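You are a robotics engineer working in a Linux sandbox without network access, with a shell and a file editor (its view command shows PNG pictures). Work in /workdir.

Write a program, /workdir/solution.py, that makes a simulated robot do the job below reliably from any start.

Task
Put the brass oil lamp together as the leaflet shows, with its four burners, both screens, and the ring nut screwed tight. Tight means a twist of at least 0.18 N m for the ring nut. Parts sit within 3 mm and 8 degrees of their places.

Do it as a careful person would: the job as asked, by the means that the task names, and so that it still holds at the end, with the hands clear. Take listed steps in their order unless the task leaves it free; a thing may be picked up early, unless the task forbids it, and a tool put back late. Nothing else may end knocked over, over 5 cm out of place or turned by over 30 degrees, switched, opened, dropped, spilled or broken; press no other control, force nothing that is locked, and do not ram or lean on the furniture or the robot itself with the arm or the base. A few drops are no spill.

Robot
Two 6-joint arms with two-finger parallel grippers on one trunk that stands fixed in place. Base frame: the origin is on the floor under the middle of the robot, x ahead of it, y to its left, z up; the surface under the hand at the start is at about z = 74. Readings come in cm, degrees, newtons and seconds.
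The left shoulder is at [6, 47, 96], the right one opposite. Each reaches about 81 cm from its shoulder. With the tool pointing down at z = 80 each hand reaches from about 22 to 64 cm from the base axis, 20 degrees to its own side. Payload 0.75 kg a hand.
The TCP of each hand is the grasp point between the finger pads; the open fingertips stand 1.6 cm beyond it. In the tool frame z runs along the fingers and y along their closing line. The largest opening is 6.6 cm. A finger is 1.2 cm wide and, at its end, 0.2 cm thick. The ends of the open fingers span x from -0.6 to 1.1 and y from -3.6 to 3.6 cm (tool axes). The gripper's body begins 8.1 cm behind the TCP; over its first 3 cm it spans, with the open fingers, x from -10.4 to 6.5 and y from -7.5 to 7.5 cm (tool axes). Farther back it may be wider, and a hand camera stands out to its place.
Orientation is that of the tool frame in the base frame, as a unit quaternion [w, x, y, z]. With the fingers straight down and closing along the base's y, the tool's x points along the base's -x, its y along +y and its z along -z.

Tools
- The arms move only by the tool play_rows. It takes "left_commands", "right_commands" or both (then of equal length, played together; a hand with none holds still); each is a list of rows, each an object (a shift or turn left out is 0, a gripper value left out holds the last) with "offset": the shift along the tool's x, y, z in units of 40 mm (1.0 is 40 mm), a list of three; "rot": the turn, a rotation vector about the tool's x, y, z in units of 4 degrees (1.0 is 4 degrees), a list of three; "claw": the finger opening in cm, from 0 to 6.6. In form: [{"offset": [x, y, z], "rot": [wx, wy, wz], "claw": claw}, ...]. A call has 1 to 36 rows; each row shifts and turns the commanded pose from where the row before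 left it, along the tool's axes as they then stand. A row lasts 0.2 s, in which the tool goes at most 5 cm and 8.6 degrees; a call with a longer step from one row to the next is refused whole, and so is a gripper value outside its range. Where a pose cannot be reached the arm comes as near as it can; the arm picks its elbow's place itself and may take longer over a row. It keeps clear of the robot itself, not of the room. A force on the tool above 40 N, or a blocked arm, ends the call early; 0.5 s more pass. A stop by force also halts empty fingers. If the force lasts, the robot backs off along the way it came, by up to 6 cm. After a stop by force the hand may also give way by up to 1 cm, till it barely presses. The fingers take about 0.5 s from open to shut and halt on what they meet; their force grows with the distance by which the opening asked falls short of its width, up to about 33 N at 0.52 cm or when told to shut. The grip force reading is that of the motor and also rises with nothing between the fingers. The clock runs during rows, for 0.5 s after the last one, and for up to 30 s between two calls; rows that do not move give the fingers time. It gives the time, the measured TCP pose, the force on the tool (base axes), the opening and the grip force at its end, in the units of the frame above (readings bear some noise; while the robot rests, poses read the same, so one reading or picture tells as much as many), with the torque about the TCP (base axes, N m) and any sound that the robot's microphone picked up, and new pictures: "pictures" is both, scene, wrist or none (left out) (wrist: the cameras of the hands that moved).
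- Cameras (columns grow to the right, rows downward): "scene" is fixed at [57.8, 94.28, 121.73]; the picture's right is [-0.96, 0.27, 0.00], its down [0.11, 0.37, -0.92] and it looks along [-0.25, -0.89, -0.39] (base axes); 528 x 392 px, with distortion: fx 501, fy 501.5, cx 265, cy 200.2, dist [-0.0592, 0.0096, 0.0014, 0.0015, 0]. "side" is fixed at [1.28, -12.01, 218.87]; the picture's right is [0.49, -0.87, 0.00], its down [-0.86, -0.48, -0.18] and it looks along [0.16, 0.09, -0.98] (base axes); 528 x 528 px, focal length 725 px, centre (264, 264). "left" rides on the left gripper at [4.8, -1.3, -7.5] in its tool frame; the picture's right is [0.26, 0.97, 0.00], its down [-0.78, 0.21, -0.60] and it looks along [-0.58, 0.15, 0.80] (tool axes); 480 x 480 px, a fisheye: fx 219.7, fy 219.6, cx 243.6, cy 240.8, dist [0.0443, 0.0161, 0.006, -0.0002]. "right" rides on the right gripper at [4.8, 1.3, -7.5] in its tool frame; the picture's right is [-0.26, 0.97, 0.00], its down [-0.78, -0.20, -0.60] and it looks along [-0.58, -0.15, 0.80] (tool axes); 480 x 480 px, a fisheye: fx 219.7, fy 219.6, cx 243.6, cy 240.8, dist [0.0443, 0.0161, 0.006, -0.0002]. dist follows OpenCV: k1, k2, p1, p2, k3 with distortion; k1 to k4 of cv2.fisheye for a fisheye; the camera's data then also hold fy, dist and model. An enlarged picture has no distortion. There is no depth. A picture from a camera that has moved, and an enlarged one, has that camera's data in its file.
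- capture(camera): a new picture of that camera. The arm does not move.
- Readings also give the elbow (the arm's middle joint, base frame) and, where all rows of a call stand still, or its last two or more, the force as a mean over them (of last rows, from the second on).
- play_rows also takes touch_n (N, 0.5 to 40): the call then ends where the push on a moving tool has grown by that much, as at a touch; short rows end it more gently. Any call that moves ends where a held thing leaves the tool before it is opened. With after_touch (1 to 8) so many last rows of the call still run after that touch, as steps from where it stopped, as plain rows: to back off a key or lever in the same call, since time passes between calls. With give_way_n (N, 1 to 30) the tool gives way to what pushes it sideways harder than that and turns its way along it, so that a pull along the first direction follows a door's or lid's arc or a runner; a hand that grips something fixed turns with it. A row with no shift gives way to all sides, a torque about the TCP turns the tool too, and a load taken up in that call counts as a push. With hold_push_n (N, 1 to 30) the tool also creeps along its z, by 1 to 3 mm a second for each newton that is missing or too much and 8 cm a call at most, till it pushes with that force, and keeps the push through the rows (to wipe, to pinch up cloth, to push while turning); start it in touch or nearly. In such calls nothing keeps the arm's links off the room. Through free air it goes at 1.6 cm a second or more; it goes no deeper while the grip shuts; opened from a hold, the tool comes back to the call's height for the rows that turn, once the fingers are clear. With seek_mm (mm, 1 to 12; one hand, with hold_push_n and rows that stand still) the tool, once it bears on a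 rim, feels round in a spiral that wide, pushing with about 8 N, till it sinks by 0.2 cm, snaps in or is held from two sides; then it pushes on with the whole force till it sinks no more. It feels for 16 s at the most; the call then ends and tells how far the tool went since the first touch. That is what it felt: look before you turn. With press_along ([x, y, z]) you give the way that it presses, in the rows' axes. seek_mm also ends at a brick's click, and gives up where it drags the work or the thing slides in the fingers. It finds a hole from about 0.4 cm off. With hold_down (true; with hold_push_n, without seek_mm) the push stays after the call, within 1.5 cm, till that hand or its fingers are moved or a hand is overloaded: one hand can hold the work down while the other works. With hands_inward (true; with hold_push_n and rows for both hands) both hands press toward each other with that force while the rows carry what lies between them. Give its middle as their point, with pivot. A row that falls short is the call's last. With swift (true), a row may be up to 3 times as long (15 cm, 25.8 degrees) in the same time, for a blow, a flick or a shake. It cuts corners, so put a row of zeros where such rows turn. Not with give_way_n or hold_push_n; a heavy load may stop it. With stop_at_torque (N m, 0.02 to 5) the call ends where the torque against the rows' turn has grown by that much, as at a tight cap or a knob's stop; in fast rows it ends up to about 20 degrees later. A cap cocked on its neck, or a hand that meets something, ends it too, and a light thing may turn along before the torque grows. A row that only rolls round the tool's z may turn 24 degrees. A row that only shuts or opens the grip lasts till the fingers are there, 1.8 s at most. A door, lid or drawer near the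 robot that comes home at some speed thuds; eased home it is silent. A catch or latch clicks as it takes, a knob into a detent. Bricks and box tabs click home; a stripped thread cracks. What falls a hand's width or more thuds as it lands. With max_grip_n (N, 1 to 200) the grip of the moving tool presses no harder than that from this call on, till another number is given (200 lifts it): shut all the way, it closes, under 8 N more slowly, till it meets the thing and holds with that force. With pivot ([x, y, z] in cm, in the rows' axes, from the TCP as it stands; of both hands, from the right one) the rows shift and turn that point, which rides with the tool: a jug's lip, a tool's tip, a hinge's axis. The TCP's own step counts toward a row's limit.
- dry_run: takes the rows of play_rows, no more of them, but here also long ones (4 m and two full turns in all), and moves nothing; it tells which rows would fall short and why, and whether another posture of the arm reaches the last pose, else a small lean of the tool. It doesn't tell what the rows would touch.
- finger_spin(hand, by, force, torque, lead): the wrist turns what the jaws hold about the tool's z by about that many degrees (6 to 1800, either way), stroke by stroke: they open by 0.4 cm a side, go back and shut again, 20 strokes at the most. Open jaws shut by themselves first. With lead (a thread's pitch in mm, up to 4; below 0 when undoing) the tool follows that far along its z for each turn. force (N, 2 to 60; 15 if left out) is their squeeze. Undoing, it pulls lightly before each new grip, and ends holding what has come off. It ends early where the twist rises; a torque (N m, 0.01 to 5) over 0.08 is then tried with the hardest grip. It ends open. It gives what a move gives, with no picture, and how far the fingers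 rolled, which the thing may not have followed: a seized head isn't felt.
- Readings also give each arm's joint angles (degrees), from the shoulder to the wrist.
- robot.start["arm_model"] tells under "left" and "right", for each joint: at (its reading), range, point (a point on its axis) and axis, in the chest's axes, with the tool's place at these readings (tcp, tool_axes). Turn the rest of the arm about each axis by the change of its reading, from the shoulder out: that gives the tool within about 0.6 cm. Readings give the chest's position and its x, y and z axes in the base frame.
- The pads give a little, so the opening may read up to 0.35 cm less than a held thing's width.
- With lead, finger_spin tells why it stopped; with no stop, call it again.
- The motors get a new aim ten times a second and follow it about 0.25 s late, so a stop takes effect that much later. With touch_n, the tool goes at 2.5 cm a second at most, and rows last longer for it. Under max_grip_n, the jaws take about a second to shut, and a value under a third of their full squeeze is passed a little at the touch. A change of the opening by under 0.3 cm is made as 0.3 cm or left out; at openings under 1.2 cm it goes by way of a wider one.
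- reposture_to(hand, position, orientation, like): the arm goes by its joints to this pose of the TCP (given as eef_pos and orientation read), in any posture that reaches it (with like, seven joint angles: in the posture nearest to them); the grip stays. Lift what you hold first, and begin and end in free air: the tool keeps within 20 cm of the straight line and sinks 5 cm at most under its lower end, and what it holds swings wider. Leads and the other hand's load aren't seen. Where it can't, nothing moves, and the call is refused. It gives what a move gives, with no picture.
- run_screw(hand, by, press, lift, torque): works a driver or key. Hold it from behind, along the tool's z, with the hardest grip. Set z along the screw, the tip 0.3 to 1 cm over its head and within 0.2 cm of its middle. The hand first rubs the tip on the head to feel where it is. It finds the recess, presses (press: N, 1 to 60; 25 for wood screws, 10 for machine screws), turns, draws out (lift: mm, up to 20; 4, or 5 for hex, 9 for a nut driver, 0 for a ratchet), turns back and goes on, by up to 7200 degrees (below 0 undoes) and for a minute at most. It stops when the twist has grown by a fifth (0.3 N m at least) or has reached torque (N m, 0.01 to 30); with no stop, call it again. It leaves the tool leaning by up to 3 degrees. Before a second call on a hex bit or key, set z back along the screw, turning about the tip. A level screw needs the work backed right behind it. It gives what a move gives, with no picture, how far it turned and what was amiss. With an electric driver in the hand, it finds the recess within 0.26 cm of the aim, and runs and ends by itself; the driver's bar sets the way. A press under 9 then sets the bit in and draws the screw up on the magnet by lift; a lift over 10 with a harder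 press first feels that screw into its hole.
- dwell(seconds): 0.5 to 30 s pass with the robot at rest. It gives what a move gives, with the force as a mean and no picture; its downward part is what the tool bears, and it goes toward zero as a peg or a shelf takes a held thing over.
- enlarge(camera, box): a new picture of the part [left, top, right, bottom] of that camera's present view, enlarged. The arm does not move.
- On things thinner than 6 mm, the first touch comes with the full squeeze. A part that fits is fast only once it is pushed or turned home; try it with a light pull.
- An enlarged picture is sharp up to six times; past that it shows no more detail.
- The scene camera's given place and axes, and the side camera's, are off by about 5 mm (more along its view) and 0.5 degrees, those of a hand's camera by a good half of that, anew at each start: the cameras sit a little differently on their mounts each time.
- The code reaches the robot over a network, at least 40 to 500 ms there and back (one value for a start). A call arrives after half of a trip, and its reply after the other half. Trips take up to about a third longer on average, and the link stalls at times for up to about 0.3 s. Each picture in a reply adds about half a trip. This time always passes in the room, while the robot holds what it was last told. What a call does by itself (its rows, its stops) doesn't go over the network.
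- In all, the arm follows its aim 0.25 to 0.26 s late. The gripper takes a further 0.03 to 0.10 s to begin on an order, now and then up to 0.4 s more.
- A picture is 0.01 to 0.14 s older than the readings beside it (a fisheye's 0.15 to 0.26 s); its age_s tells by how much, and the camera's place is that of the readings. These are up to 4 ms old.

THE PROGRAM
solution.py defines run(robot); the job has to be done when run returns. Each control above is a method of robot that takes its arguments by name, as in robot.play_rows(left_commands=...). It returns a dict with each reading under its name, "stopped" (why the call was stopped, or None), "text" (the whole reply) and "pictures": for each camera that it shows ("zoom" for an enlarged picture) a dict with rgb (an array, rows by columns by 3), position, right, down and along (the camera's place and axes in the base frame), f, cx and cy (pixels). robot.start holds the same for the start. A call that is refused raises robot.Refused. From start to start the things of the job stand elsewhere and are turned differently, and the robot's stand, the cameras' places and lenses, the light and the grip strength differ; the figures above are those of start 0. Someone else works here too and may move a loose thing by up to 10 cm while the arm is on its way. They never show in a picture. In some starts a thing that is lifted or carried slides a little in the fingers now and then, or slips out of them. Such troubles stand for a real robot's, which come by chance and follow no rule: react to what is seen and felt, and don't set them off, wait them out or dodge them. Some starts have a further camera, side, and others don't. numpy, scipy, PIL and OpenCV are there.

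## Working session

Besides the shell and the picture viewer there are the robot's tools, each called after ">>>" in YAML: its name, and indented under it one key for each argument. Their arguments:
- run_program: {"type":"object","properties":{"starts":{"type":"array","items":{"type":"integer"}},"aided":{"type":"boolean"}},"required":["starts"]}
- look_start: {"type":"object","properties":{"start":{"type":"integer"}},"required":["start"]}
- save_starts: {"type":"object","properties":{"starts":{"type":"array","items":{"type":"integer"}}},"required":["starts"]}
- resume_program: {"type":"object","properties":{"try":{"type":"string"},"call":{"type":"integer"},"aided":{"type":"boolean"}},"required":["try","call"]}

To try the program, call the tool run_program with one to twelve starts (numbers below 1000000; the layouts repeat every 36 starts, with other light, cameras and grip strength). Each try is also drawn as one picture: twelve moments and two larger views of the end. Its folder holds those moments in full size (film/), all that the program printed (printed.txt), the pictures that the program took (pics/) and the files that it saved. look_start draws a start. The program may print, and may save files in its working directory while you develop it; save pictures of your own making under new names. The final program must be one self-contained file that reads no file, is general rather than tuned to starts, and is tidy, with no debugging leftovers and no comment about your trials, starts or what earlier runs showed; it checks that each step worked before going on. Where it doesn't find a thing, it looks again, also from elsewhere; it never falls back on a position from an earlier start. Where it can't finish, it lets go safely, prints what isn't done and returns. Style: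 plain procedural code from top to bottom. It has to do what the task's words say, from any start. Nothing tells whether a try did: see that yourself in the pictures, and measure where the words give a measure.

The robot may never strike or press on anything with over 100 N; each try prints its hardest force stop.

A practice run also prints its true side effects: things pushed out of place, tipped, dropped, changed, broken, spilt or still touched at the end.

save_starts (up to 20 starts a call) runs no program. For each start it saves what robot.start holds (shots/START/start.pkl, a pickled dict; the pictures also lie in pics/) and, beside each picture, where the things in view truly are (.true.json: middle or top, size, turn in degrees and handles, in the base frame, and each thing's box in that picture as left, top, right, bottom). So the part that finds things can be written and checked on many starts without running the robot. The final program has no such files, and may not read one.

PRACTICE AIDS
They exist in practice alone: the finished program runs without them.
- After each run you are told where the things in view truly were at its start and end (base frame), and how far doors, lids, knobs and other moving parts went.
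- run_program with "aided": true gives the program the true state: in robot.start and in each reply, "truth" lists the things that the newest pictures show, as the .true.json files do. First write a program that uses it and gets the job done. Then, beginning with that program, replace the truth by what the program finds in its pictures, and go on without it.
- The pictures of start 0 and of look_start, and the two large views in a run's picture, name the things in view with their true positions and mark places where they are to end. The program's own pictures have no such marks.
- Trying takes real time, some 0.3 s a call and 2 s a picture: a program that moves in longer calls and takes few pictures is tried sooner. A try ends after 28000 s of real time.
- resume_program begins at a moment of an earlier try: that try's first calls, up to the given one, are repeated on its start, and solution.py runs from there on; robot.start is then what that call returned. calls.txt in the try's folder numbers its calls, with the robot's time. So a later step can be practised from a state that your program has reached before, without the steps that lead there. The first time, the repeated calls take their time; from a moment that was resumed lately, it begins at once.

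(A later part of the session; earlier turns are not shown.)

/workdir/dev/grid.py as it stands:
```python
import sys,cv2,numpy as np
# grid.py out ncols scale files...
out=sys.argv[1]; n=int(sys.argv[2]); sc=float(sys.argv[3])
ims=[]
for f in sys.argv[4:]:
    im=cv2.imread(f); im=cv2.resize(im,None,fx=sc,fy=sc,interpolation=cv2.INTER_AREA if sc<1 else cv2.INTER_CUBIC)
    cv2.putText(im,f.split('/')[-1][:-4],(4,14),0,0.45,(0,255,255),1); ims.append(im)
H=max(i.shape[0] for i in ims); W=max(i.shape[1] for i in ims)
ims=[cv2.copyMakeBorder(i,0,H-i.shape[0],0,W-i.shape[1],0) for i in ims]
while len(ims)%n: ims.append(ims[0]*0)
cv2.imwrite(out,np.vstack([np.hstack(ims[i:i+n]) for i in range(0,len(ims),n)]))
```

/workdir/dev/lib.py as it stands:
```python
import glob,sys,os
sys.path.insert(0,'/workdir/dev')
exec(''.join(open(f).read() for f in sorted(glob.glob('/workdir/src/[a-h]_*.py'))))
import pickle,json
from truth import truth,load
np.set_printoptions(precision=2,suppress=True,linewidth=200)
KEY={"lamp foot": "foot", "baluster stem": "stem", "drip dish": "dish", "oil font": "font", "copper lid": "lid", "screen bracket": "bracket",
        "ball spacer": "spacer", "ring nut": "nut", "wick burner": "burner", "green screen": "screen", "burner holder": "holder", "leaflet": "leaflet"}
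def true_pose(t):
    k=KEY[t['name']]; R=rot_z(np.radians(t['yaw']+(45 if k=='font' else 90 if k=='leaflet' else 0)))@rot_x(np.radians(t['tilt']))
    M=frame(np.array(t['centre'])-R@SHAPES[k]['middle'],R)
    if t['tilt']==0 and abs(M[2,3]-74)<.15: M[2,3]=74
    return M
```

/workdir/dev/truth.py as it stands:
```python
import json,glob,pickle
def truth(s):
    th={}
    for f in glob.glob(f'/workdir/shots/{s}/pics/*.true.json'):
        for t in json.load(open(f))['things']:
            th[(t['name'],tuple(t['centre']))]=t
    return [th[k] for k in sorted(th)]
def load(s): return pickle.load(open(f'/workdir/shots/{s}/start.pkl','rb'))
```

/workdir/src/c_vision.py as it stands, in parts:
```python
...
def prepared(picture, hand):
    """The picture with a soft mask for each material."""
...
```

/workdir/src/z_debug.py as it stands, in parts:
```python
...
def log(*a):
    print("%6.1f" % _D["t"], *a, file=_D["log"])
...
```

>>> run_program:
  starts: [0,1,2,4,5,6,7,8]
  aided: true

```text
start 0: the program ran to its end; ended at 727 s after 559 calls; force stops 0; side effects: none; picture: runs/022_start0/film.png
truly, at the start (base frame, cm): lamp foot middle [27.6, -0.4, 84.5], turned -89.0 degrees; baluster stem middle [20.4, 19.4, 76.2], turned -78.0 degrees; drip dish middle [30.9, 36.5, 75.2], turned 148.0 degrees; oil font middle [37.8, 18.6, 76.1], turned -2.0 degrees; wick burner middle [43.1, 4.8, 75.6], turned 166.0 degrees; wick burner middle [34.1, 9.1, 75.6], turned 20.0 degrees; wick burner middle [28.4, 14.6, 75.6], turned 82.0 degrees; wick burner middle [42.6, -31.1, 75.6], turned -30.0 degrees; copper lid middle [49.7, 27.9, 74.9], turned -88.0 degrees; screen bracket middle [26.5, -29.0, 74.7], turned 12.0 degrees; ball spacer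 middle [52.0, -27.6, 75.4], turned 48.0 degrees; green screen middle [37.1, -12.7, 78.2], turned -87.0 degrees; green screen middle [37.4, -18.7, 78.2], turned -87.0 degrees; ring nut middle [39.4, -2.5, 74.9], turned -165.0 degrees; burner holder middle [31.5, -15.7, 74.8], turned -87.0 degrees; leaflet middle [69.3, 0.9, 87.3], turned -76.0 degrees
truly, at the end (base frame, cm): lamp foot middle [27.5, -2.5, 84.5], turned -90.0 degrees; baluster stem middle [27.4, -2.5, 78.8], turned -48.0 degrees; drip dish middle [27.4, -2.5, 82.3], turned -32.0 degrees; oil font middle [27.5, -2.5, 85.6], turned -1.0 degrees; wick burner middle [23.2, 1.9, 87.1], turned 166.0 degrees; wick burner middle [32.0, 1.8, 87.1], turned 20.0 degrees; wick burner middle [31.9, -7.0, 87.1], turned 96.0 degrees; wick burner middle [23.0, -6.8, 87.1], turned 13.0 degrees; copper lid middle [49.7, 27.9, 74.9], turned -88.0 degrees; screen bracket middle [26.5, -29.0, 74.7], turned 12.0 degrees; ball spacer middle [52.0, -27.6, 75.4], turned 48.0 degrees; green screen middle [37.1, -12.7, 78.2], turned -87.0 degrees; green screen middle [37.4, -18.7, 78.2], turned -87.0 degrees; ring nut middle [39.4, -2.5, 74.9], turned -165.0 degrees; burner holder middle [31.5, -15.7, 74.8], turned -87.0 degrees
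the lid is not between the fingers
the lid is not between the fingers
the lid is not between the fingers
the lid is not between the fingers
the lid is not between the fingers
the lid is not between the fingers
the lid is not between the fingers
the lid is not between the fingers
the lid is not between the fingers
the lid is not between the fingers
the lid is not between the fingers
the lid is not between the fingers
the lid is not between the fingers
not done: lid, bracket, spacer, nut, tightening, screen 1, screen 2, inspection
t 726.3 pics 268 cpu 130

start 1: the program ran to its end; ended at 765 s after 568 calls; force stops 0; side effects: none; picture: runs/022_start1/film.png
truly, at the start (base frame, cm): lamp foot middle [52.6, 7.1, 84.5], turned -7.0 degrees; baluster stem middle [35.8, 7.2, 76.2], turned -141.0 degrees; drip dish middle [34.1, 37.7, 75.2], turned 84.0 degrees; oil font middle [52.3, 24.0, 76.1], turned 41.0 degrees; wick burner middle [31.7, 26.5, 75.6], turned -160.0 degrees; wick burner middle [36.1, -23.0, 75.6], turned -147.0 degrees; wick burner middle [46.2, -22.5, 75.6], turned -129.0 degrees; wick burner middle [42.0, -0.9, 75.6], turned 38.0 degrees; copper lid middle [55.2, 47.1, 74.9], turned -86.0 degrees; screen bracket middle [57.6, -13.3, 74.7], turned -116.0 degrees; ball spacer middle [48.8, -17.4, 75.4], turned 151.0 degrees; green screen middle [39.5, -8.0, 78.2], turned -76.0 degrees; green screen middle [40.9, -13.8, 78.2], turned -76.0 degrees; ring nut middle [38.7, -31.7, 74.9], turned 142.0 degrees; burner holder middle [34.6, -12.0, 74.8], turned -76.0 degrees
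truly, at the end (base frame, cm): lamp foot middle [31.6, 7.3, 84.5], turned -7.0 degrees; baluster stem middle [31.7, 7.3, 78.8], turned 84.0 degrees; drip dish middle [31.6, 7.4, 82.3], turned 98.0 degrees; oil font middle [31.6, 7.3, 85.6], turned 43.0 degrees; wick burner middle [31.9, 13.5, 87.1], turned -159.0 degrees; wick burner middle [25.4, 7.6, 87.1], turned -145.0 degrees; wick burner middle [31.3, 1.2, 87.1], turned -88.0 degrees; wick burner middle [37.8, 7.2, 87.1], turned 8.0 degrees; copper lid middle [55.2, 47.1, 74.9], turned -86.0 degrees; screen bracket middle [57.6, -13.3, 74.7], turned -116.0 degrees; ball spacer middle [48.8, -17.4, 75.4], turned 151.0 degrees; green screen middle [39.5, -8.0, 78.2], turned -76.0 degrees; green screen middle [40.9, -13.8, 78.2], turned -76.0 degrees; ring nut middle [38.7, -31.7, 74.9], turned 142.0 degrees; burner holder middle [34.6, -12.0, 74.8], turned -76.0 degrees
the lid is not between the fingers
the lid is not between the fingers
the lid is not between the fingers
the lid is not between the fingers
the lid is not between the fingers
the lid is not between the fingers
the lid is not between the fingers
the lid is not between the fingers
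the lid is not between the fingers
the lid is not between the fingers
the lid is not between the fingers
the lid is not between the fingers
the lid is not between the fingers
not done: lid, bracket, spacer, nut, tightening, screen 1, screen 2, inspection
t 764.2 pics 263 cpu 119

start 2: the program ran to its end; ended at 1770 s after 1245 calls; force stops 0; side effects: lamp ring on the floor; picture: runs/022_start2/film.png
truly, at the start (base frame, cm): lamp foot middle [38.2, 9.9, 84.5], turned 169.0 degrees; baluster stem middle [49.9, 4.1, 76.2], turned 169.0 degrees; drip dish middle [34.8, 39.9, 75.2], turned 122.0 degrees; oil font middle [54.1, 26.2, 76.1], turned 10.0 degrees; wick burner middle [24.6, 15.5, 75.6], turned -116.0 degrees; wick burner middle [53.5, -14.8, 75.6], turned -152.0 degrees; wick burner middle [44.2, 25.3, 75.6], turned 70.0 degrees; wick burner middle [49.4, 9.4, 75.6], turned 85.0 degrees; copper lid middle [60.3, 39.8, 74.9], turned -71.0 degrees; screen bracket middle [48.5, -24.8, 74.7], turned 31.0 degrees; ball spacer middle [27.9, -22.3, 75.4], turned -127.0 degrees; green screen middle [41.1, -5.0, 78.2], turned -91.0 degrees; green screen middle [41.0, -11.0, 78.2], turned -91.0 degrees; ring nut middle [61.1, -6.3, 74.9], turned 72.0 degrees; burner holder middle [35.3, -7.6, 74.8], turned -91.0 degrees; leaflet middle [76.4, 5.1, 87.3], turned -90.0 degrees
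truly, at the end (base frame, cm): lamp foot middle [38.2, 9.9, 84.5], turned 169.0 degrees; baluster stem middle [38.2, 9.9, 78.8], turned 124.0 degrees; drip dish middle [38.2, 9.9, 82.3], turned 122.0 degrees; oil font middle [38.2, 9.9, 85.6], turned -1.0 degrees; wick burner middle [42.6, 14.3, 87.1], turned -10.0 degrees; wick burner middle [33.8, 5.6, 87.1], turned -135.0 degrees; wick burner middle [33.9, 14.4, 87.1], turned 55.0 degrees; wick burner middle [42.6, 5.5, 87.1], turned 61.0 degrees; copper lid middle [38.2, 9.9, 88.6], turned -115.0 degrees; screen bracket middle [38.3, 9.9, 90.2], turned 0.0 degrees; ball spacer middle [38.2, 9.9, 92.3], turned 173.0 degrees; green screen middle [41.1, -5.0, 78.2], turned -91.0 degrees; green screen middle [41.0, -11.0, 78.2], turned -91.0 degrees; ring nut middle [8.7, 47.7, 0.9], turned -95.0 degrees
the burner 1 has slipped
the burner 1 has slipped
the burner 1 has slipped
the nut is not in its place
not found: nut
not found: nut
not found: nut
not found: nut
not found: nut
not found: nut
not found: nut
not found: nut
not found: nut
not done: nut, tightening, screen 1, screen 2, inspection
t 1769.5 pics 692 cpu 313

start 4: the program ran to its end; ended at 803 s after 588 calls; force stops 0; side effects: none; picture: runs/022_start4/film.png
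truly, at the start (base frame, cm): lamp foot middle [49.0, 1.0, 84.5], turned 142.0 degrees; baluster stem middle [30.4, 3.4, 76.2], turned 73.0 degrees; drip dish middle [34.6, 31.3, 75.2], turned 12.0 degrees; oil font middle [51.5, 19.6, 76.1], turned 78.0 degrees; wick burner middle [48.1, -42.0, 75.6], turned -51.0 degrees; wick burner middle [63.4, -19.5, 75.6], turned 121.0 degrees; wick burner middle [44.3, -29.4, 75.6], turned 124.0 degrees; wick burner middle [40.0, -26.1, 74.8], turned 13.0 degrees; copper lid middle [61.0, 35.7, 74.9], turned -74.0 degrees; screen bracket middle [35.8, 4.0, 74.7], turned 87.0 degrees; ball spacer middle [29.5, -33.8, 75.4], turned -157.0 degrees; green screen middle [38.8, -14.6, 78.2], turned -77.0 degrees; green screen middle [40.1, -20.4, 78.2], turned -77.0 degrees; ring nut middle [52.9, -19.5, 74.9], turned -143.0 degrees; burner holder middle [33.8, -18.5, 74.8], turned -77.0 degrees; leaflet middle [74.2, 6.0, 87.3], turned -84.0 degrees
truly, at the end (base frame, cm): lamp foot middle [33.4, 5.2, 84.5], turned 141.0 degrees; baluster stem middle [33.4, 5.2, 78.8], turned 58.0 degrees; drip dish middle [33.4, 5.2, 82.3], turned -154.0 degrees; oil font middle [33.4, 5.1, 85.6], turned 59.0 degrees; wick burner middle [39.4, 6.6, 87.1], turned -23.0 degrees; wick burner middle [34.9, -0.9, 87.1], turned 164.0 degrees; wick burner middle [27.5, 3.6, 87.1], turned 137.0 degrees; wick burner middle [32.0, 11.1, 87.1], turned 36.0 degrees; copper lid middle [61.0, 35.7, 74.9], turned -74.0 degrees; screen bracket middle [55.2, 50.9, 74.7], turned -150.0 degrees; ball spacer middle [29.5, -33.8, 75.4], turned -157.0 degrees; green screen middle [38.8, -14.6, 78.2], turned -77.0 degrees; green screen middle [40.1, -20.4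, 78.2], turned -77.0 degrees; ring nut middle [52.9, -19.5, 74.9], turned -143.0 degrees; burner holder middle [33.8, -18.5, 74.8], turned -77.0 degrees
the lid is not between the fingers
the lid is not between the fingers
the lid is not between the fingers
the lid is not between the fingers
the lid is not between the fingers
the lid is not between the fingers
the lid is not between the fingers
the lid is not between the fingers
the lid is not between the fingers
the lid is not between the fingers
the lid is not between the fingers
the lid is not between the fingers
the lid is not between the fingers
not done: lid, bracket, spacer, nut, tightening, screen 1, screen 2, inspection
t 803.2 pics 273 cpu 164

start 5: the program ran to its end; ended at 843 s after 566 calls; force stops 0; side effects: none; picture: runs/022_start5/film.png
truly, at the start (base frame, cm): lamp foot middle [47.2, 4.6, 84.5], turned 54.0 degrees; baluster stem middle [37.9, 17.3, 76.2], turned -149.0 degrees; drip dish middle [39.8, 42.3, 75.2], turned 105.0 degrees; oil font middle [59.5, 22.4, 76.1], turned -83.0 degrees; wick burner middle [49.7, -5.2, 74.8], turned -180.0 degrees; wick burner middle [31.2, -24.5, 75.6], turned 97.0 degrees; wick burner middle [35.4, -4.5, 75.6], turned -9.0 degrees; wick burner middle [54.6, -33.7, 75.6], turned -89.0 degrees; copper lid middle [61.4, 37.2, 74.9], turned -92.0 degrees; screen bracket middle [50.1, -26.1, 74.7], turned 163.0 degrees; ball spacer middle [30.3, -12.0, 75.4], turned 0.0 degrees; green screen middle [48.5, -11.5, 78.2], turned -90.0 degrees; green screen middle [48.5, -17.5, 78.2], turned -90.0 degrees; ring nut middle [32.9, 7.3, 74.9], turned 69.0 degrees; burner holder middle [42.8, -14.2, 74.8], turned -90.0 degrees
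truly, at the end (base frame, cm): lamp foot middle [35.1, 8.1, 84.5], turned 53.0 degrees; baluster stem middle [35.2, 8.1, 78.8], turned -149.0 degrees; drip dish middle [35.1, 8.2, 82.3], turned -165.0 degrees; oil font middle [35.2, 8.1, 85.6], turned -134.0 degrees; wick burner middle [35.0, 14.3, 87.1], turned -110.0 degrees; wick burner middle [41.4, 8.2, 87.1], turned -158.0 degrees; wick burner middle [29.0, 8.0, 87.1], turned 23.0 degrees; wick burner middle [35.3, 1.9, 87.1], turned -43.0 degrees; copper lid middle [68.3, 38.8, 74.9], turned -92.0 degrees; screen bracket middle [50.1, -26.1, 74.7], turned 163.0 degrees; ball spacer middle [30.3, -12.0, 75.4], turned 0.0 degrees; green screen middle [48.5, -11.5, 78.2], turned -90.0 degrees; green screen middle [48.5, -17.5, 78.2], turned -90.0 degrees; ring nut middle [37.0, -30.1, 77.1], turned -139.0 degrees; burner holder middle [42.8, -14.2, 74.8], turned -90.0 degrees
the lid is not between the fingers
the lid is not between the fingers
the lid is not between the fingers
the lid is not between the fingers
the lid is not between the fingers
the lid is not between the fingers
the lid is not between the fingers
the lid is not between the fingers
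the lid is not between the fingers
the lid is not between the fingers
the lid is not between the fingers
the lid is not between the fingers
the lid is not between the fingers
not done: lid, bracket, spacer, nut, tightening, screen 1, screen 2, inspection
t 842.4 pics 264 cpu 136

start 6: the program ran to its end; ended at 1522 s after 1097 calls; force stops 0; side effects: none; picture: runs/022_start6/film.png
truly, at the start (base frame, cm): lamp foot middle [45.8, 4.6, 84.5], turned 10.0 degrees; baluster stem middle [34.7, 16.6, 76.2], turned 41.0 degrees; drip dish middle [40.0, 34.2, 75.2], turned 166.0 degrees; oil font middle [61.1, 13.8, 76.1], turned -90.0 degrees; wick burner middle [67.1, -22.2, 75.6], turned 53.0 degrees; wick burner middle [28.2, 13.9, 75.6], turned 62.0 degrees; wick burner middle [61.0, -32.3, 75.6], turned -92.0 degrees; wick burner middle [29.6, -6.8, 75.6], turned 131.0 degrees; copper lid middle [60.8, 36.0, 74.9], turned -68.0 degrees; screen bracket middle [61.3, -9.5, 74.7], turned 91.0 degrees; ball spacer middle [49.0, -37.8, 75.4], turned -71.0 degrees; green screen middle [45.7, -12.8, 78.2], turned -74.0 degrees; green screen middle [47.4, -18.6, 78.2], turned -74.0 degrees; ring nut middle [55.8, -8.3, 74.9], turned 122.0 degrees; burner holder middle [40.9, -17.0, 74.8], turned -74.0 degrees
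truly, at the end (base frame, cm): lamp foot middle [37.6, 7.0, 84.5], turned 5.0 degrees; baluster stem middle [37.6, 7.0, 78.8], turned -117.0 degrees; drip dish middle [37.6, 7.0, 82.3], turned 173.0 degrees; oil font middle [37.6, 7.0, 85.6], turned -126.0 degrees; wick burner middle [38.5, 0.9, 87.1], turned 80.0 degrees; wick burner middle [43.7, 8.0, 87.1], turned -25.0 degrees; wick burner middle [31.5, 6.1, 87.1], turned -57.0 degrees; wick burner middle [36.6, 13.2, 87.1], turned 129.0 degrees; copper lid middle [37.6, 7.0, 88.6], turned -106.0 degrees; screen bracket middle [37.6, 7.0, 90.2], turned 144.0 degrees; ball spacer middle [37.6, 7.0, 92.3], turned -1.0 degrees; green screen middle [43.6, 2.6, 93.4], turned -36.0 degrees; green screen middle [31.5, 11.4, 93.4], turned -36.0 degrees; ring nut middle [37.6, 7.0, 96.7], turned 140.0 degrees; burner holder middle [40.9, -17.1, 74.8], turned -75.0 degrees
the arm was stopped: stopped in row 9 (right hand): the held thing left the tool; the commanded pose is now the measured one
the grip on the font is amiss
the font is not between the fingers
the spacer doesn't sit right
the grip on the nut is amiss
the arm was stopped: stopped in row 6 (right hand): the held thing left the tool; the commanded pose is now the measured one
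the lamp is put together
t 1520.9 pics 576 cpu 259

start 7: the program ran to its end; ended at 1426 s after 1089 calls; force stops 0; side effects: none; picture: runs/022_start7/film.png
truly, at the start (base frame, cm): lamp foot middle [36.5, 0.0, 84.5], turned 162.0 degrees; baluster stem middle [53.0, -4.3, 76.2], turned 172.0 degrees; drip dish middle [40.9, 31.0, 75.2], turned 79.0 degrees; oil font middle [56.3, 11.3, 76.1], turned -85.0 degrees; wick burner middle [62.9, -0.1, 75.6], turned -63.0 degrees; wick burner middle [61.4, -13.9, 75.6], turned -161.0 degrees; wick burner middle [46.8, 2.0, 75.6], turned 74.0 degrees; wick burner middle [50.4, -45.6, 75.6], turned -43.0 degrees; copper lid middle [55.2, 22.9, 74.9], turned -103.0 degrees; screen bracket middle [61.8, -32.3, 74.7], turned 133.0 degrees; ball spacer middle [40.7, -43.9, 75.4], turned 6.0 degrees; green screen middle [48.5, -16.5, 78.2], turned -90.0 degrees; green screen middle [48.5, -22.5, 78.2], turned -90.0 degrees; ring nut middle [49.1, -31.0, 74.9], turned -147.0 degrees; burner holder middle [42.8, -19.2, 74.8], turned -90.0 degrees
truly, at the end (base frame, cm): lamp foot middle [35.3, -5.3, 84.5], turned 163.0 degrees; baluster stem middle [35.4, -5.3, 78.8], turned 161.0 degrees; drip dish middle [35.3, -5.3, 82.3], turned 107.0 degrees; oil font middle [35.3, -5.3, 85.6], turned -108.0 degrees; wick burner middle [38.2, -10.8, 87.1], turned -17.0 degrees; wick burner middle [29.8, -8.1, 87.1], turned -158.0 degrees; wick burner middle [32.5, 0.3, 87.1], turned 76.0 degrees; wick burner middle [40.8, -2.4, 87.1], turned -11.0 degrees; copper lid middle [35.4, -5.3, 88.6], turned 159.0 degrees; screen bracket middle [35.4, -5.3, 90.2], turned 164.0 degrees; ball spacer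 middle [35.4, -5.3, 92.3], turned 80.0 degrees; green screen middle [42.5, -7.3, 93.4], turned -16.0 degrees; green screen middle [28.2, -3.3, 93.4], turned -16.0 degrees; ring nut middle [35.3, -5.3, 96.7], turned -171.0 degrees; burner holder middle [42.8, -19.3, 74.8], turned -91.0 degrees
the burner 2 has slipped
the lid has slipped
the bracket is not between the fingers
there is no free way for the left arm
there is no free way for the left arm
there is no free way for the left arm
there is no free way for the left arm
there is no free way for the left arm
the lamp is put together
t 1425.4 pics 550 cpu 228

start 8: the program ran to its end; ended at 857 s after 630 calls; force stops 0; side effects: none; picture: runs/022_start8/film.png
truly, at the start (base frame, cm): lamp foot middle [49.3, 9.8, 84.5], turned 157.0 degrees; baluster stem middle [32.4, 16.4, 76.2], turned -145.0 degrees; drip dish middle [36.6, 53.1, 75.2], turned -96.0 degrees; oil font middle [50.1, 28.9, 76.1], turned -20.0 degrees; wick burner middle [27.6, -9.9, 75.6], turned 19.0 degrees; wick burner middle [35.3, 4.1, 75.6], turned 13.0 degrees; wick burner middle [39.9, 20.4, 75.6], turned -110.0 degrees; wick burner middle [27.4, 0.4, 75.6], turned -66.0 degrees; copper lid middle [52.5, 47.5, 74.9], turned -82.0 degrees; screen bracket middle [58.3, -8.6, 74.7], turned -73.0 degrees; ball spacer middle [28.1, -22.1, 75.4], turned -179.0 degrees; green screen middle [48.0, -5.7, 78.2], turned -94.0 degrees; green screen middle [47.5, -11.7, 78.2], turned -94.0 degrees; ring nut middle [40.6, -21.7, 74.9], turned 35.0 degrees; burner holder middle [42.0, -8.1, 74.8], turned -94.0 degrees
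truly, at the end (base frame, cm): lamp foot middle [32.6, 5.5, 84.5], turned 157.0 degrees; baluster stem middle [32.6, 5.5, 78.8], turned -40.0 degrees; drip dish middle [32.6, 5.5, 82.3], turned -98.0 degrees; oil font middle [32.6, 5.5, 85.6], turned -28.0 degrees; wick burner middle [26.7, 3.7, 87.1], turned 18.0 degrees; wick burner middle [34.4, -0.5, 87.1], turned 45.0 degrees; wick burner middle [38.6, 7.3, 87.1], turned -140.0 degrees; wick burner middle [30.8, 11.5, 87.1], turned -62.0 degrees; copper lid middle [52.5, 47.5, 74.9], turned -82.0 degrees; screen bracket middle [58.3, -8.6, 74.7], turned -73.0 degrees; ball spacer middle [28.1, -22.1, 75.4], turned -179.0 degrees; green screen middle [48.0, -5.7, 78.2], turned -94.0 degrees; green screen middle [47.5, -11.7, 78.2], turned -94.0 degrees; ring nut middle [40.6, -21.7, 74.9], turned 35.0 degrees
the grip on the burner 3 is amiss
the lid is not between the fingers
the lid is not between the fingers
the lid is not between the fingers
the lid is not between the fingers
the lid is not between the fingers
the lid is not between the fingers
the lid is not between the fingers
the lid is not between the fingers
the lid is not between the fingers
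the lid is not between the fingers
the lid is not between the fingers
the lid is not between the fingers
not done: lid, bracket, spacer, nut, tightening, screen 1, screen 2, inspection
t 856.4 pics 290 cpu 145
```

```bash
cd /workdir; cat > dev/ctx.sh <<'E'
#!/bin/bash
# ctx.sh run pattern nth before after
f=/workdir/runs/$1/log.txt; n=$(grep -n "$2" $f | sed -n "${3:-1}p" | cut -d: -f1)
sed -n "$((n-${4:-20})),$((n+${5:-0}))p" $f | cut -c1-${W:-150}
E
chmod +x dev/ctx.sh; for s in 0 5; do dev/ctx.sh 022_start$s "== TROUBLE" 1 12; done; for s in 0 1 4 5 8; do grep "lid.*BAD" runs/022_start$s/log.txt | head -1; done
python dev/grid.py dev/g.png 5 0.62 $(for s in 0 1 4 5 8; do n=$(grep "lid.*BAD" runs/022_start$s/log.txt | head -1 | awk '{print $3}'); ls runs/022_start$s/${n}_*; done)
```

```text
 530.8 == work_on lid cpu 115
 530.8 > move lid
 530.8 > grasp lid
 535.6   move right call 414 [ 30.03 -41.84 105.9 ] az -1 tilt 10 miss [ 0.    0.17 -0.09] 0.3 F [8.0, 2.6, 2.8] w 6.59
 541.6   move left call 415 [49.29 27.89 83.19] az -15 tilt 15 miss [-0.12 -0.05  0.07] 0.3 F [3.2, -2.7, 4.7] w 6.59
 541.6   fit f329 pic 235 left lid: e0.76 f0.79 s0.3 n223
 541.6      -> lid at [49.33 27.88 74.  ] moved [ 0.01 -0.1  -0.  ] [ 0.01  0.   -0.  ] true [49.7, 27.9, 74.9] yaw -88.0 tilt 0 err [-0.37 -0.02 -0. 
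 543.7   move left call 417 [49.33 27.96 80.54] az -16 tilt 15 miss [-0.1   0.11 -0.07] 0.3 F [3.3, -1.3, 4.2] w 6.59
 545.3   move left call 418 [49.2  28.05 78.45] az -15 tilt 14 miss [-0.22  0.2  -0.16] 0.7 F [-9.2, 4.5, 2.9] w 6.59
 545.3   fit f330 pic 236 left lid: e0.62 f0.53 s0.6 n371 BAD
 545.3 < grasp TROUBLE the lid is not between the fingers
 545.3 < move TROUBLE the lid is not between the fingers
 545.3 == TROUBLE the lid is not between the fingers
 628.6 == work_on lid cpu 123
 628.6 > move lid
 628.6 > grasp lid
 635.3   move right call 417 [ 30.03 -41.98 105.76] az 0 tilt 10 miss [ 0.07  0.01 -0.18] 0.2 F [9.1, 3.2, 3.9] w 6.61
 639.5   move left call 418 [61.37 37.48 83.26] az -15 tilt 20 miss [0.   0.09 0.15] 0.2 F [15.1, -2.5, -3.3] w 6.61
 639.5   fit f333 pic 228 left lid: e0.78 f0.84 s0.7 n205
 639.5      -> lid at [61.32 37.3  74.  ] moved [-0.03 -0.1  -0.  ] [0.01 0.01 0.  ] true [61.4, 37.2, 74.9] yaw -92.0 tilt 0 err [-0.08  0.1  -0.  ]
 641.8   move left call 420 [61.31 37.36 80.62] az -16 tilt 20 miss [-0.01  0.06  0.01] 0.4 F [1.6, -0.3, 3.8] w 6.61
 643.7   move left call 421 [61.12 37.27 78.48] az -15 tilt 19 miss [-0.19 -0.04 -0.14] 0.6 F [-11.4, 1.8, 3.5] w 6.61
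 643.7   fit f334 pic 229 left lid: e0.02 f0.00 s1.1 n361 BAD
 643.7 < grasp TROUBLE the lid is not between the fingers
 643.7 < move TROUBLE the lid is not between the fingers
 643.7 == TROUBLE the lid is not between the fingers
 545.3   fit f330 pic 236 left lid: e0.62 f0.53 s0.6 n371 BAD
 592.0   fit f358 pic 237 left lid: e0.62 f0.52 s0.8 n364 BAD
 641.5   fit f360 pic 247 left lid: e0.56 f0.39 s1.3 n369 BAD
 643.7   fit f334 pic 229 left lid: e0.02 f0.00 s1.1 n361 BAD
 699.0   fit f396 pic 266 left lid: e0.60 f0.47 s0.8 n359 BAD
```

View /workdir/dev/g.png

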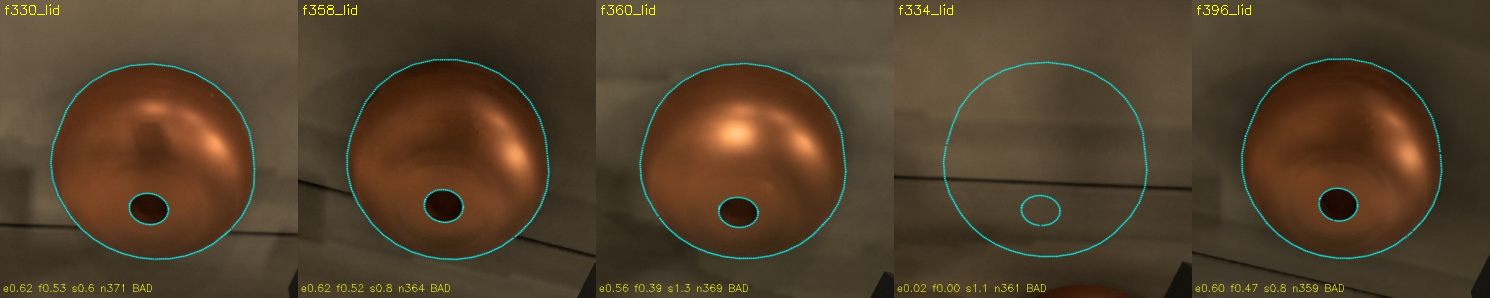

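```bash
cd /workdir/dev; cat > pic.py <<'E'
from lib import *
import glob
def pic(run,i,hand='left'):
    fs=[f for f in sorted(glob.glob(f'/workdir/runs/{run}/pics/*.json'),key=lambda f:int(os.path.basename(f).split('_')[0])) if 'true' not in f and not os.path.basename(f).startswith('000')]
    d=json.load(open(fs[i-1])); d['rgb']=cv2.imread(fs[i-1][:-4]+'png')[...,::-1].copy(); return prepared(d,hand)
E
cat > r4.py <<'E'
from pic import *
rows=[]
for run,i in (('022_start0',236),('022_start1',237),('022_start4',247),('022_start8',266)):
    p=pic(run,i); r,g,b=np.moveaxis(p['smooth'],2,0); ruddy=np.log((r+4)/(g+4)); yellow=np.log(((r+g)/2+4)/(b+4))
    rows.append(np.vstack([p['rgb'][::2,::2,::-1],cv2.cvtColor((p['copper'][::2,::2]*255).astype(np.uint8),cv2.COLOR_GRAY2BGR),cv2.cvtColor((p['brass'][::2,::2]*255).astype(np.uint8),cv2.COLOR_GRAY2BGR)]))
    print(run,[(round(float(ruddy[v,240]),2),round(float(yellow[v,240]),2),int(g[v,240])) for v in (60,90,110,130,160,200,260,400,410,440)])
cv2.imwrite('g.png',np.hstack(rows))
E
python r4.py
```

```text
022_start0 [(0.14, 0.34, 84), (0.15, 0.33, 74), (0.62, 1.05, 40), (0.62, 1.02, 47), (0.57, 0.85, 72), (0.59, 0.96, 55), (0.58, 1.03, 42), (0.42, 0.67, 47), (0.37, 0.57, 47), (0.15, 0.43, 53)]
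022_start1 [(0.18, 0.45, 42), (0.17, 0.43, 35), (0.68, 1.42, 24), (0.68, 1.36, 30), (0.58, 1.07, 47), (0.64, 1.15, 41), (0.56, 1.01, 45), (0.37, 0.85, 39), (0.38, 0.74, 42), (0.13, 0.37, 67)]
022_start4 [(0.11, 0.3, 80), (0.11, 0.3, 71), (0.59, 1.02, 42), (0.58, 1.02, 46), (0.53, 0.84, 69), (0.45, 0.75, 147), (0.52, 0.86, 68), (0.37, 0.75, 43), (0.36, 0.65, 42), (0.11, 0.41, 60)]
022_start8 [(0.14, 0.4, 51), (0.14, 0.39, 42), (0.65, 1.24, 28), (0.64, 1.2, 33), (0.6, 1.08, 44), (0.61, 1.1, 42), (0.56, 1.04, 42), (0.37, 0.74, 41), (0.39, 0.75, 40), (0.14, 0.36, 56)]
```

View /workdir/dev/g.png

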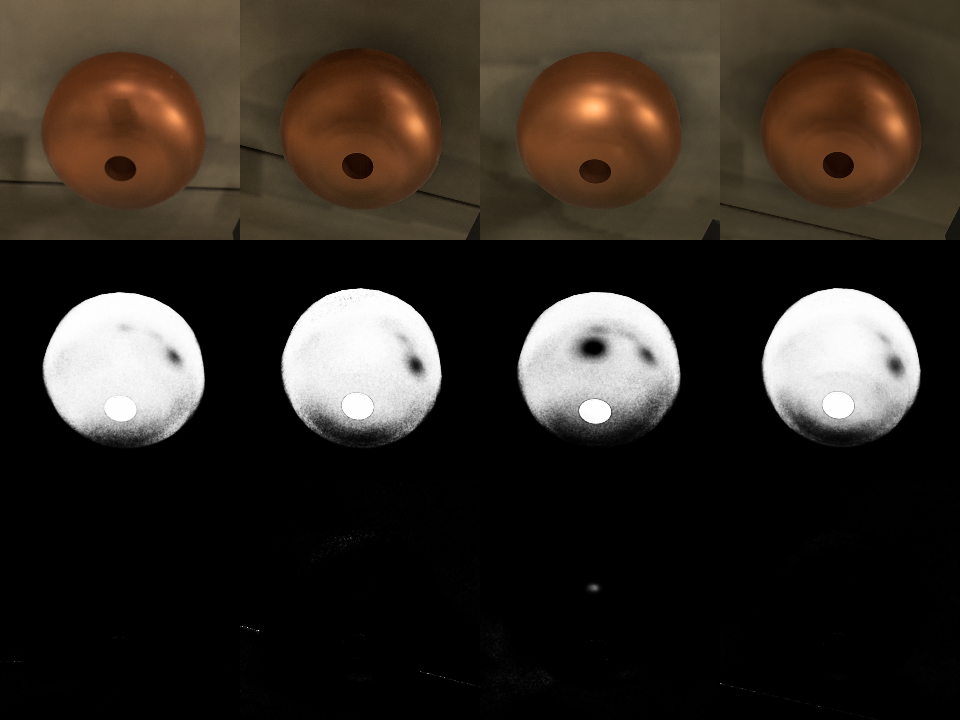

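```bash
cd /workdir; W=170 dev/ctx.sh 022_start2 "== TROUBLE" 1 16 12; grep -n "TROUBLE\|STOPPED\|SOUND" runs/022_start2/log.txt | grep -v "< " | cut -c1-150 | head
```

```text
 360.5      -> burner 1 at [44.17 25.05 74.01] moved [-0. -0.  0.] [0. 0. 0.] true [44.2, 25.3, 75.6] yaw 70.0 tilt 0 err [-0.03 -0.25  0.01]
 362.2   move left call 280 [44.33 25.03 78.12] az -30 tilt 10 miss [-0.01  0.07 -0.05] 0.1 F [1.7, -2.3, 4.0] w 3.56
 362.2   fit f250 pic 172 left burner 1: e0.66 f0.67 s0.4 n230
 362.2      -> burner 1 at [44.16 25.05 74.01] moved [-0.01 -0.    0.  ] [0. 0. 0.] true [44.2, 25.3, 75.6] yaw 70.0 tilt 0 err [-0.04 -0.25  0.01]
 363.8   move left call 282 [44.3  25.09 77.49] az -30 tilt 10 miss [-0.03  0.14 -0.07] 0.4 F [-6.4, 5.1, 3.1] w 3.56
 364.8   move left call 283 [44.3  25.   77.25] az -30 tilt 10 miss [-0.03  0.04  0.04] 0.3 F [-6.6, 4.7, 4.0] w 3.56
 365.9   jaws left 0 -> 1.47 20.2 [-1.4, 2.1, 3.3]
 368.3   move left call 285 [44.39 24.81 81.48] az -31 tilt 10 miss [ 0.03 -0.09  0.22] 0.1 F [-2.3, 1.0, -7.3] w 1.47
 368.3   fit f251 pic 173 left burner 1: e0.61 f0.61 s0.6 n175
 368.3      -> burner 1 at [44.23 24.88 78.28] moved [ 0.07 -0.04  0.06] [ 0. -0.  0.] true [44.3, 25.1, 79.9] yaw 71.0 tilt 0 err [-0.06 -0.21 -0.02]
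 372.2   move left call 287 [33.7  13.98 92.93] az -59 tilt 10 miss [-0.05 -0.    0.08] 0.5 F [0.2, 1.4, -6.8] w 1.47
 372.2   fit f252 pic 174 left burner 1: e0.33 f0.71 s1.2 n193 BAD
 372.2   fit f253 pic 175 left burner 1: e0.26 f0.93 s6.7 n315 BAD
 372.2   fit f254 pic 176 left burner 1: e0.18 f0.89 s13.9 n323 BAD
 372.2   fit f255 pic 177 left burner 1: e0.41 f0.99 s7.9 n186 BAD
 372.2 < move TROUBLE the burner 1 has slipped
 372.2 == TROUBLE the burner 1 has slipped
 372.2 > free_hand left
 376.4   move left call 292 [33.61 14.01 96.95] az -59 tilt 10 miss [-0.07  0.04  0.03] 0.0 F [0.1, 0.9, -7.6] w 1.47
 376.4 > take_command left
 380.9   move left call 294 [41.46 25.44 81.14] az -30 tilt 10 miss [ 0.01  0.03 -0.06] 0.3 F [0.6, -1.2, 2.0] w 1.47
 380.9 > set_down left burner 1
 383.0   move left call 295 [41.45 25.44 79.21] az -29 tilt 10 miss [-0.    0.03  0.01] 0.3 F [3.3, -1.3, 4.5] w 1.47
 384.8   move left call 296 [41.47 25.43 77.97] az -29 tilt 10 miss [ 0.02  0.02 -0.03] 0.3 F [2.0, -1.5, 3.7] w 1.47
 386.3   move left call 297 [41.48 25.41 77.27] az -29 tilt 10 miss [ 0.02 -0.    0.07] 0.3 F [2.9, -1.7, 4.0] w 1.47
 386.3 > let_go left burner 1
 387.3   jaws left 2.6 -> 2.57 0.0 [2.1, -1.0, 3.9]
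 389.5   move left call 299 [40.85 25.67 81.17] az -31 tilt 11 miss [ 0.07 -0.05  0.04] 0.4 F [8.3, -4.9, -5.3] w 2.57
 389.5   fit f256 pic 178 left burner 1: e0.71 f0.66 s0.5 n321
663: 372.2 == TROUBLE the burner 1 has slipped
703: 409.0 == TROUBLE the burner 1 has slipped
743: 444.8 == TROUBLE the burner 1 has slipped
1478: 900.1 SOUND heard: thud
1479: 900.1 SOUND heard: thud
1496: 919.1 == TROUBLE the nut is not in its place
1563:1013.2 == TROUBLE not found: nut
1630:1104.8 == TROUBLE not found: nut
1697:1197.1 == TROUBLE not found: nut
1764:1290.0 == TROUBLE not found: nut
```

```bash
cd /workdir; W=170 dev/ctx.sh 022_start2 "== TROUBLE" 4 125 0 | grep -v "  -> foot\|fit.*foot.*n[0-9]*$" | cut -c1-160
```

```text
 824.1   move right call 604 [61.31 -7.3  80.21] az 33 tilt 35 miss [-0.02 -0.18 -0.11] 0.2 F [-2.9, -2.6, 4.5] w 6.2
 825.8   move right call 605 [61.3  -7.13 78.2 ] az 33 tilt 35 miss [-0.03 -0.01 -0.11] 0.4 F [-13.1, -10.9, 4.6] w 6.2
 825.8   fit f487 pic 329 right nut: e0.79 f0.94 s1.0 n246
 825.8      -> nut at [57.91 -5.79 75.46] moved [-0.02  0.03 -0.  ] [-0.06  0.13  0.01] true [61.1, -6.3, 74.9] yaw 72.0 tilt 101 err [-0.37 -0.36 -0.04]
 827.5   move right call 607 [61.24 -7.1  76.82] az 33 tilt 35 miss [-0.07 -0.01  0.02] 0.3 F [-13.9, -12.1, 4.2] w 6.2
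 827.5   fit f488 pic 330 right nut: e0.77 f0.92 s0.8 n251
 827.5      -> nut at [57.92 -5.81 75.46] moved [ 0.01 -0.01  0.  ] [-0.07 -0.03 -0.  ] true [61.1, -6.3, 74.9] yaw 72.0 tilt 101 err [-0.36 -0.37 -0.04]
 829.1   move right call 609 [61.31 -7.01 76.25] az 33 tilt 35 miss [-0.01  0.09  0.04] 0.1 F [-16.0, -12.1, 5.3] w 6.21
 830.1   move right call 610 [61.46 -6.88 76.16] az 33 tilt 36 miss [0.14 0.22 0.3 ] 0.9 F [3.6, 4.0, 3.0] w 6.2
 831.4   move right call 611 [61.37 -7.14 76.91] az 32 tilt 35 miss [ 0.05 -0.04  0.1 ] 0.3 F [17.8, 14.3, -7.1] w 6.2
 832.6   move right call 612 [61.33 -7.13 76.24] az 33 tilt 35 miss [ 0.01 -0.03  0.03] 0.1 F [-7.9, -4.8, 4.3] w 6.21
 833.6   move right call 613 [61.3  -7.16 75.81] az 33 tilt 35 miss [-0.02 -0.06 -0.05] 0.1 F [-8.4, -5.8, 3.0] w 6.21
 835.2   jaws right 0 -> 3.95 20.5 [-7.0, -4.6, 5.7]
 837.6   move right call 615 [61.35 -7.14 79.7 ] az 33 tilt 35 miss [ 0.04 -0.02 -0.1 ] 0.2 F [15.6, 12.3, -7.1] w 3.95
 837.6   fit f489 pic 331 right nut: e0.17 f0.65 s5.5 n212 BAD
 837.6   fit f490 pic 332 right nut: e0.19 f0.66 s7.0 n187 BAD
 837.6   fit f491 pic 333 right nut: e0.25 f0.70 s4.3 n272 BAD
 837.6   fit f492 pic 334 right nut: e0.59 f0.82 s4.4 n137
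 837.6      -> nut at [57.91 -6.95 79.24] moved [-0.06 -1.11 -0.12] [-6.49 -2.09  7.87] true [61.1, -6.6, 78.9] yaw 97.0 tilt 100 err [-0.26 -0.88 -0.07]
 842.6   move right call 620 [ 49.61 -20.15  79.61] az -8 tilt 35 miss [ 0.09  0.05 -0.13] 0.3 F [9.0, 8.4, -6.8] w 3.95
 842.6   fit f493 pic 335 right nut: e0.32 f0.73 s1.1 n220 BAD
 842.6   fit f494 pic 336 right nut: e0.36 f0.76 s1.8 n202 BAD
 842.6   fit f495 pic 337 right nut: e0.46 f0.77 s3.6 n279 BAD
 842.6   fit f496 pic 338 right nut: e0.68 f0.92 s1.8 n105
 842.6      -> nut at [ 47.25 -17.58  79.26] moved [-0.18 -0.11 -0.05] [-1.14  0.87  7.66] true [49.7, -19.4, 78.8] yaw 49.0 tilt 102 err [-0.54 -0.43 -0.09]
 842.6 > set_down right nut
 845.8   move right call 625 [ 49.25 -20.58  77.68] az -14 tilt 35 miss [-0.07 -0.19 -0.11] 0.2 F [-7.9, -8.4, 4.2] w 3.95
 847.5   move right call 626 [ 49.26 -20.49  76.59] az -15 tilt 35 miss [-0.06 -0.1   0.01] 0.4 F [-7.6, -7.0, 4.4] w 3.95
 848.9   move right call 627 [ 49.42 -20.36  76.03] az -14 tilt 36 miss [0.1  0.03 0.24] 0.2 F [-7.8, -7.9, 6.0] w 3.95
 848.9 > let_go right nut
 849.9   jaws right 5.23 -> 5.26 0.2 [-6.9, -5.5, 7.4]
 852.0   move right call 629 [ 47.27 -19.5   79.43] az -13 tilt 36 miss [0.07 0.06 0.06] 0.6 F [8.6, 8.0, -7.6] w 5.25
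 852.0   fit f497 pic 339 right nut: e0.77 f0.92 s1.7 n204
 852.0      -> nut at [ 47.39 -17.53  75.48] moved [ 0.06 -0.01  0.02] [ 2.3  -1.52  9.15] true [49.9, -19.6, 74.9] yaw 42.0 tilt 102 err [-0.52 -0.1  -0.04]
 852.0 STATE 17nut call 630
 852.0 == work_on nut cpu 197
 852.0 > move nut
 852.0 > grasp nut
 858.2   move right call 631 [ 50.51 -21.21  82.04] az 133 tilt 40 miss [-0.17 -0.11 -0.23] 0.2 F [-14.3, -4.0, 3.0] w 6.25
 858.2   fit f498 pic 340 right nut: e0.81 f0.98 s0.6 n392
 858.2      -> nut at [ 47.5  -17.58  75.46] moved [ 0.1  -0.05 -0.02] [-0.91 -0.73 -0.23] true [49.9, -19.6, 74.9] yaw 42.0 tilt 102 err [-0.41 -0.17  0.  ]
 860.5   move right call 633 [ 50.83 -21.17  79.88] az 132 tilt 39 miss [ 0.08 -0.02  0.03] 0.2 F [-8.7, -2.7, 3.8] w 6.25
 862.3   move right call 634 [ 50.95 -21.08  77.98] az 132 tilt 38 miss [0.21 0.07 0.13] 0.6 F [-7.3, -3.8, 3.2] w 6.25
 862.3   fit f499 pic 341 right nut: e0.80 f0.96 s0.7 n271
 862.3      -> nut at [ 47.51 -17.57  75.47] moved [0.01 0.01 0.01] [-0.09 -0.14  0.11] true [49.9, -19.6, 74.9] yaw 42.0 tilt 102 err [-0.4  -0.16  0.02]
 864.2   move right call 636 [ 50.76 -21.18  76.4 ] az 133 tilt 39 miss [-0.01 -0.04  0.03] 0.2 F [-10.3, -4.4, 4.2] w 6.25
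 864.2   fit f500 pic 342 right nut: e0.79 f0.96 s0.3 n269
 864.2      -> nut at [ 47.51 -17.57  75.47] moved [ 0. -0.  0.] [ 0.07 -0.17 -0.01] true [49.9, -19.6, 74.9] yaw 42.0 tilt 102 err [-0.4  -0.16  0.02]
 865.9   move right call 638 [ 50.65 -21.19  75.68] az 133 tilt 39 miss [-0.12 -0.05 -0.09] 0.4 F [-11.8, -5.6, 4.2] w 6.25
 866.9   move right call 639 [ 50.81 -21.12  75.38] az 132 tilt 39 miss [ 0.04  0.02 -0.04] 0.1 F [-14.2, -5.1, 5.1] w 6.25
 868.5   jaws right 0 -> 4.08 20.3 [-16.5, -5.0, 6.0]
 870.9   move right call 641 [ 50.95 -21.    79.42] az 131 tilt 39 miss [0.06 0.06 0.06] 0.4 F [20.0, 5.9, -7.4] w 4.08
 870.9   fit f501 pic 343 right nut: e0.80 f0.98 s0.8 n230
 870.9      -> nut at [ 47.67 -17.45  79.54] moved [-0.01 -0.02  0.01] [ 0.06  0.45 -0.46] true [50.0, -19.5, 78.9] yaw 42.0 tilt 101 err [-0.35 -0.14  0.07]
 880.6   move right call 644 [ 37.19   9.49 103.05] az 13 tilt 63 miss [-0.08 -0.06  0.17] 0.6 F [-1.5, -7.9, 1.0] w 4.08
 880.6   fit f502 pic 344 right nut: e0.82 f0.92 s0.4 n243
 880.6      -> nut at [38.02  9.64 98.29] moved [ 0.01 -0.   -0.  ] [-0.02 -0.19 -0.07] true [38.1, 9.9, 101.3] yaw 105.0 tilt 0 err [-0.1  -0.28 -0.01]
 880.6 > insert right nut
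 880.6 > watch left
 885.1   move left call 646 [ 36.89  18.46 100.62] az -75 tilt 40 miss [ 0.06 -0.   -0.1 ] 0.3 F [-5.6, 4.2, 0.5] w 6.55
 885.1 > check_lamp left
 885.1   fit f505 pic 346 right nut: e0.84 f0.96 s0.1 n265
 885.1      -> nut at [37.83  9.85 97.98] moved [-0. -0.  0.] [-0.03  0.02 -0.01] true [38.1, 9.9, 101.3] yaw 105.0 tilt 0 err [-0.29 -0.07 -0.31]
 885.1   fit f506 pic 347 left foot: e0.35 f0.68 s1.8 n36 BAD
 885.1   fit f507 pic 347 left nut: e0.64 f0.52 s6.1 n191 BAD
 888.0   move right call 650 [ 37.42   9.36 100.95] az 12 tilt 62 miss [-0.13 -0.01 -0.35] 0.4 F [-0.9, -1.3, 2.4] w 4.08
 888.0   fit f508 pic 348 right foot: e0.21 f0.40 s0.5 n33 BAD
 888.0   fit f509 pic 348 right nut: e0.84 f0.95 s0.2 n344
 888.0      -> nut at [38.18  9.43 96.18] moved [-0. -0.  0.] [-0.02  0.02 -0.03] true [38.5, 9.5, 99.4] yaw 105.0 tilt 1 err [-0.32 -0.05 -0.22]
 888.0   fit f511 pic 349 left nut: e0.57 f0.56 s10.1 n241 BAD
 889.8   move right call 653 [ 37.52   9.31 100.31] az 12 tilt 62 miss [-0.   -0.03 -0.32] 0.3 F [1.6, 5.9, 3.2] w 4.08
 889.8   fit f512 pic 350 right foot: e0.32 f0.41 s0.7 n24 BAD
 889.8   fit f513 pic 350 right nut: e0.84 f0.93 s0.2 n375
 889.8      -> nut at [38.29  9.4  95.54] moved [ 0. -0. -0.] [-0.01 -0.05 -0.04] true [38.6, 9.5, 98.8] yaw 105.0 tilt 1 err [-0.31 -0.09 -0.25]
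 889.8   fit f515 pic 351 left nut: e0.57 f0.59 s8.5 n126 BAD
 891.8   move right call 656 [ 37.55   9.34 100.27] az 13 tilt 62 miss [ 0.03 -0.    0.04] 0.3 F [3.7, 18.8, -1.1] w 4.08
 891.8   fit f516 pic 352 right foot: e0.18 f0.45 s0.7 n23 BAD
 891.8   fit f517 pic 352 right nut: e0.83 f0.94 s0.1 n374
 891.8      -> nut at [38.31  9.44 95.5 ] moved [ 0.  0. -0.] [-0.   -0.05 -0.03] true [38.6, 9.6, 98.8] yaw 105.0 tilt 1 err [-0.29 -0.16 -0.29]
 891.8   fit f519 pic 353 left nut: e0.58 f0.61 s8.2 n125 BAD
 891.8   off nut [ 0.04 -0.01  1.11] [-0.12  0.01  0.22]
 894.3   move right call 659 [37.53  9.26 99.51] az 13 tilt 62 miss [ 0.01 -0.08  0.22] 0.1 F [1.8, 3.9, 3.7] w 4.08
 894.3   fit f520 pic 354 right foot: none
 894.3   fit f521 pic 354 right nut: e0.82 f0.93 s0.2 n200
 894.3      -> nut at [38.29  9.37 94.74] moved [ 0. -0.  0.] [ 0.   -0.05 -0.03] true [38.6, 9.5, 98.0] yaw 105.0 tilt 1 err [-0.31 -0.13 -0.26]
 894.3   fit f522 pic 355 left foot: none
 894.3   fit f523 pic 355 left nut: e0.59 f0.64 s6.8 n135 BAD
 894.3   off nut [ 0.02 -0.09  0.35] [-0.01  0.03 -0.  ]
 896.3   move right call 662 [37.56  9.28 99.29] az 13 tilt 62 miss [ 0.04 -0.06  0.12] 0.3 F [-0.6, -5.9, 2.3] w 4.08
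 896.3   fit f524 pic 356 right foot: none
 896.3   fit f525 pic 356 right nut: e0.84 f0.94 s0.1 n198
 896.3      -> nut at [38.33  9.37 94.51] moved [ 0. -0. -0.] [-0.01 -0.01 -0.  ] true [38.6, 9.5, 97.8] yaw 105.0 tilt 1 err [-0.28 -0.12 -0.28]
 896.3   fit f526 pic 357 left foot: none
 896.3   fit f527 pic 357 left nut: e0.60 f0.65 s6.3 n128 BAD
 896.3   off nut [ 0.05 -0.08  0.13] [-0.26 -0.12 -0.03]
 896.3 > let_go right nut
 898.1   jaws right 5.23 -> 5.19 0.3 [-1.8, -9.3, 0.4]
 900.1 SOUND heard: thud
 900.1 SOUND heard: thud
 900.1   move right call 666 [ 34.2    8.56 101.37] az 13 tilt 62 miss [0.08 0.03 0.22] 0.0 F [4.1, 19.9, -0.2] w 5.17
 900.1 > confirm nut
 900.1   fit f528 pic 358 left nut: e0.08 f0.11 s0.8 n180 BAD
 900.1   fit f529 pic 359 right nut: e0.17 f0.07 s1.0 n237 BAD
 906.6   move right call 669 [ 30.14 -42.17 105.87] az 0 tilt 10 miss [ 0.02 -0.07 -0.15] 0.1 F [8.4, 2.6, 5.6] w 6.58
 906.6 > watch left
 910.7   move left call 670 [ 31.    14.83 102.74] az -30 tilt 40 miss [-0.1   0.02 -0.03] 0.2 F [4.2, -6.4, 0.8] w 6.55
 910.7   fit f530 pic 360 left nut: e0.15 f0.17 s1.3 n231 BAD
 914.4   move left call 672 [ 29.93  41.96 105.89] az 1 tilt 10 miss [-0.01 -0.03 -0.06] 0.2 F [5.9, -1.9, 1.5] w 6.55
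 914.4 > watch right
 919.1   move right call 673 [ 31.42   4.35 102.66] az 30 tilt 40 miss [-0.03 -0.14 -0.23] 0.2 F [-4.4, -14.8, -3.6] w 6.58
 919.1   fit f531 pic 361 right nut: e0.09 f0.06 s1.1 n243 BAD
 919.1 > lose nut
 919.1 < confirm TROUBLE the nut is not in its place
 919.1 < insert TROUBLE the nut is not in its place
 919.1 < move TROUBLE the nut is not in its place
 919.1 == TROUBLE the nut is not in its place
```

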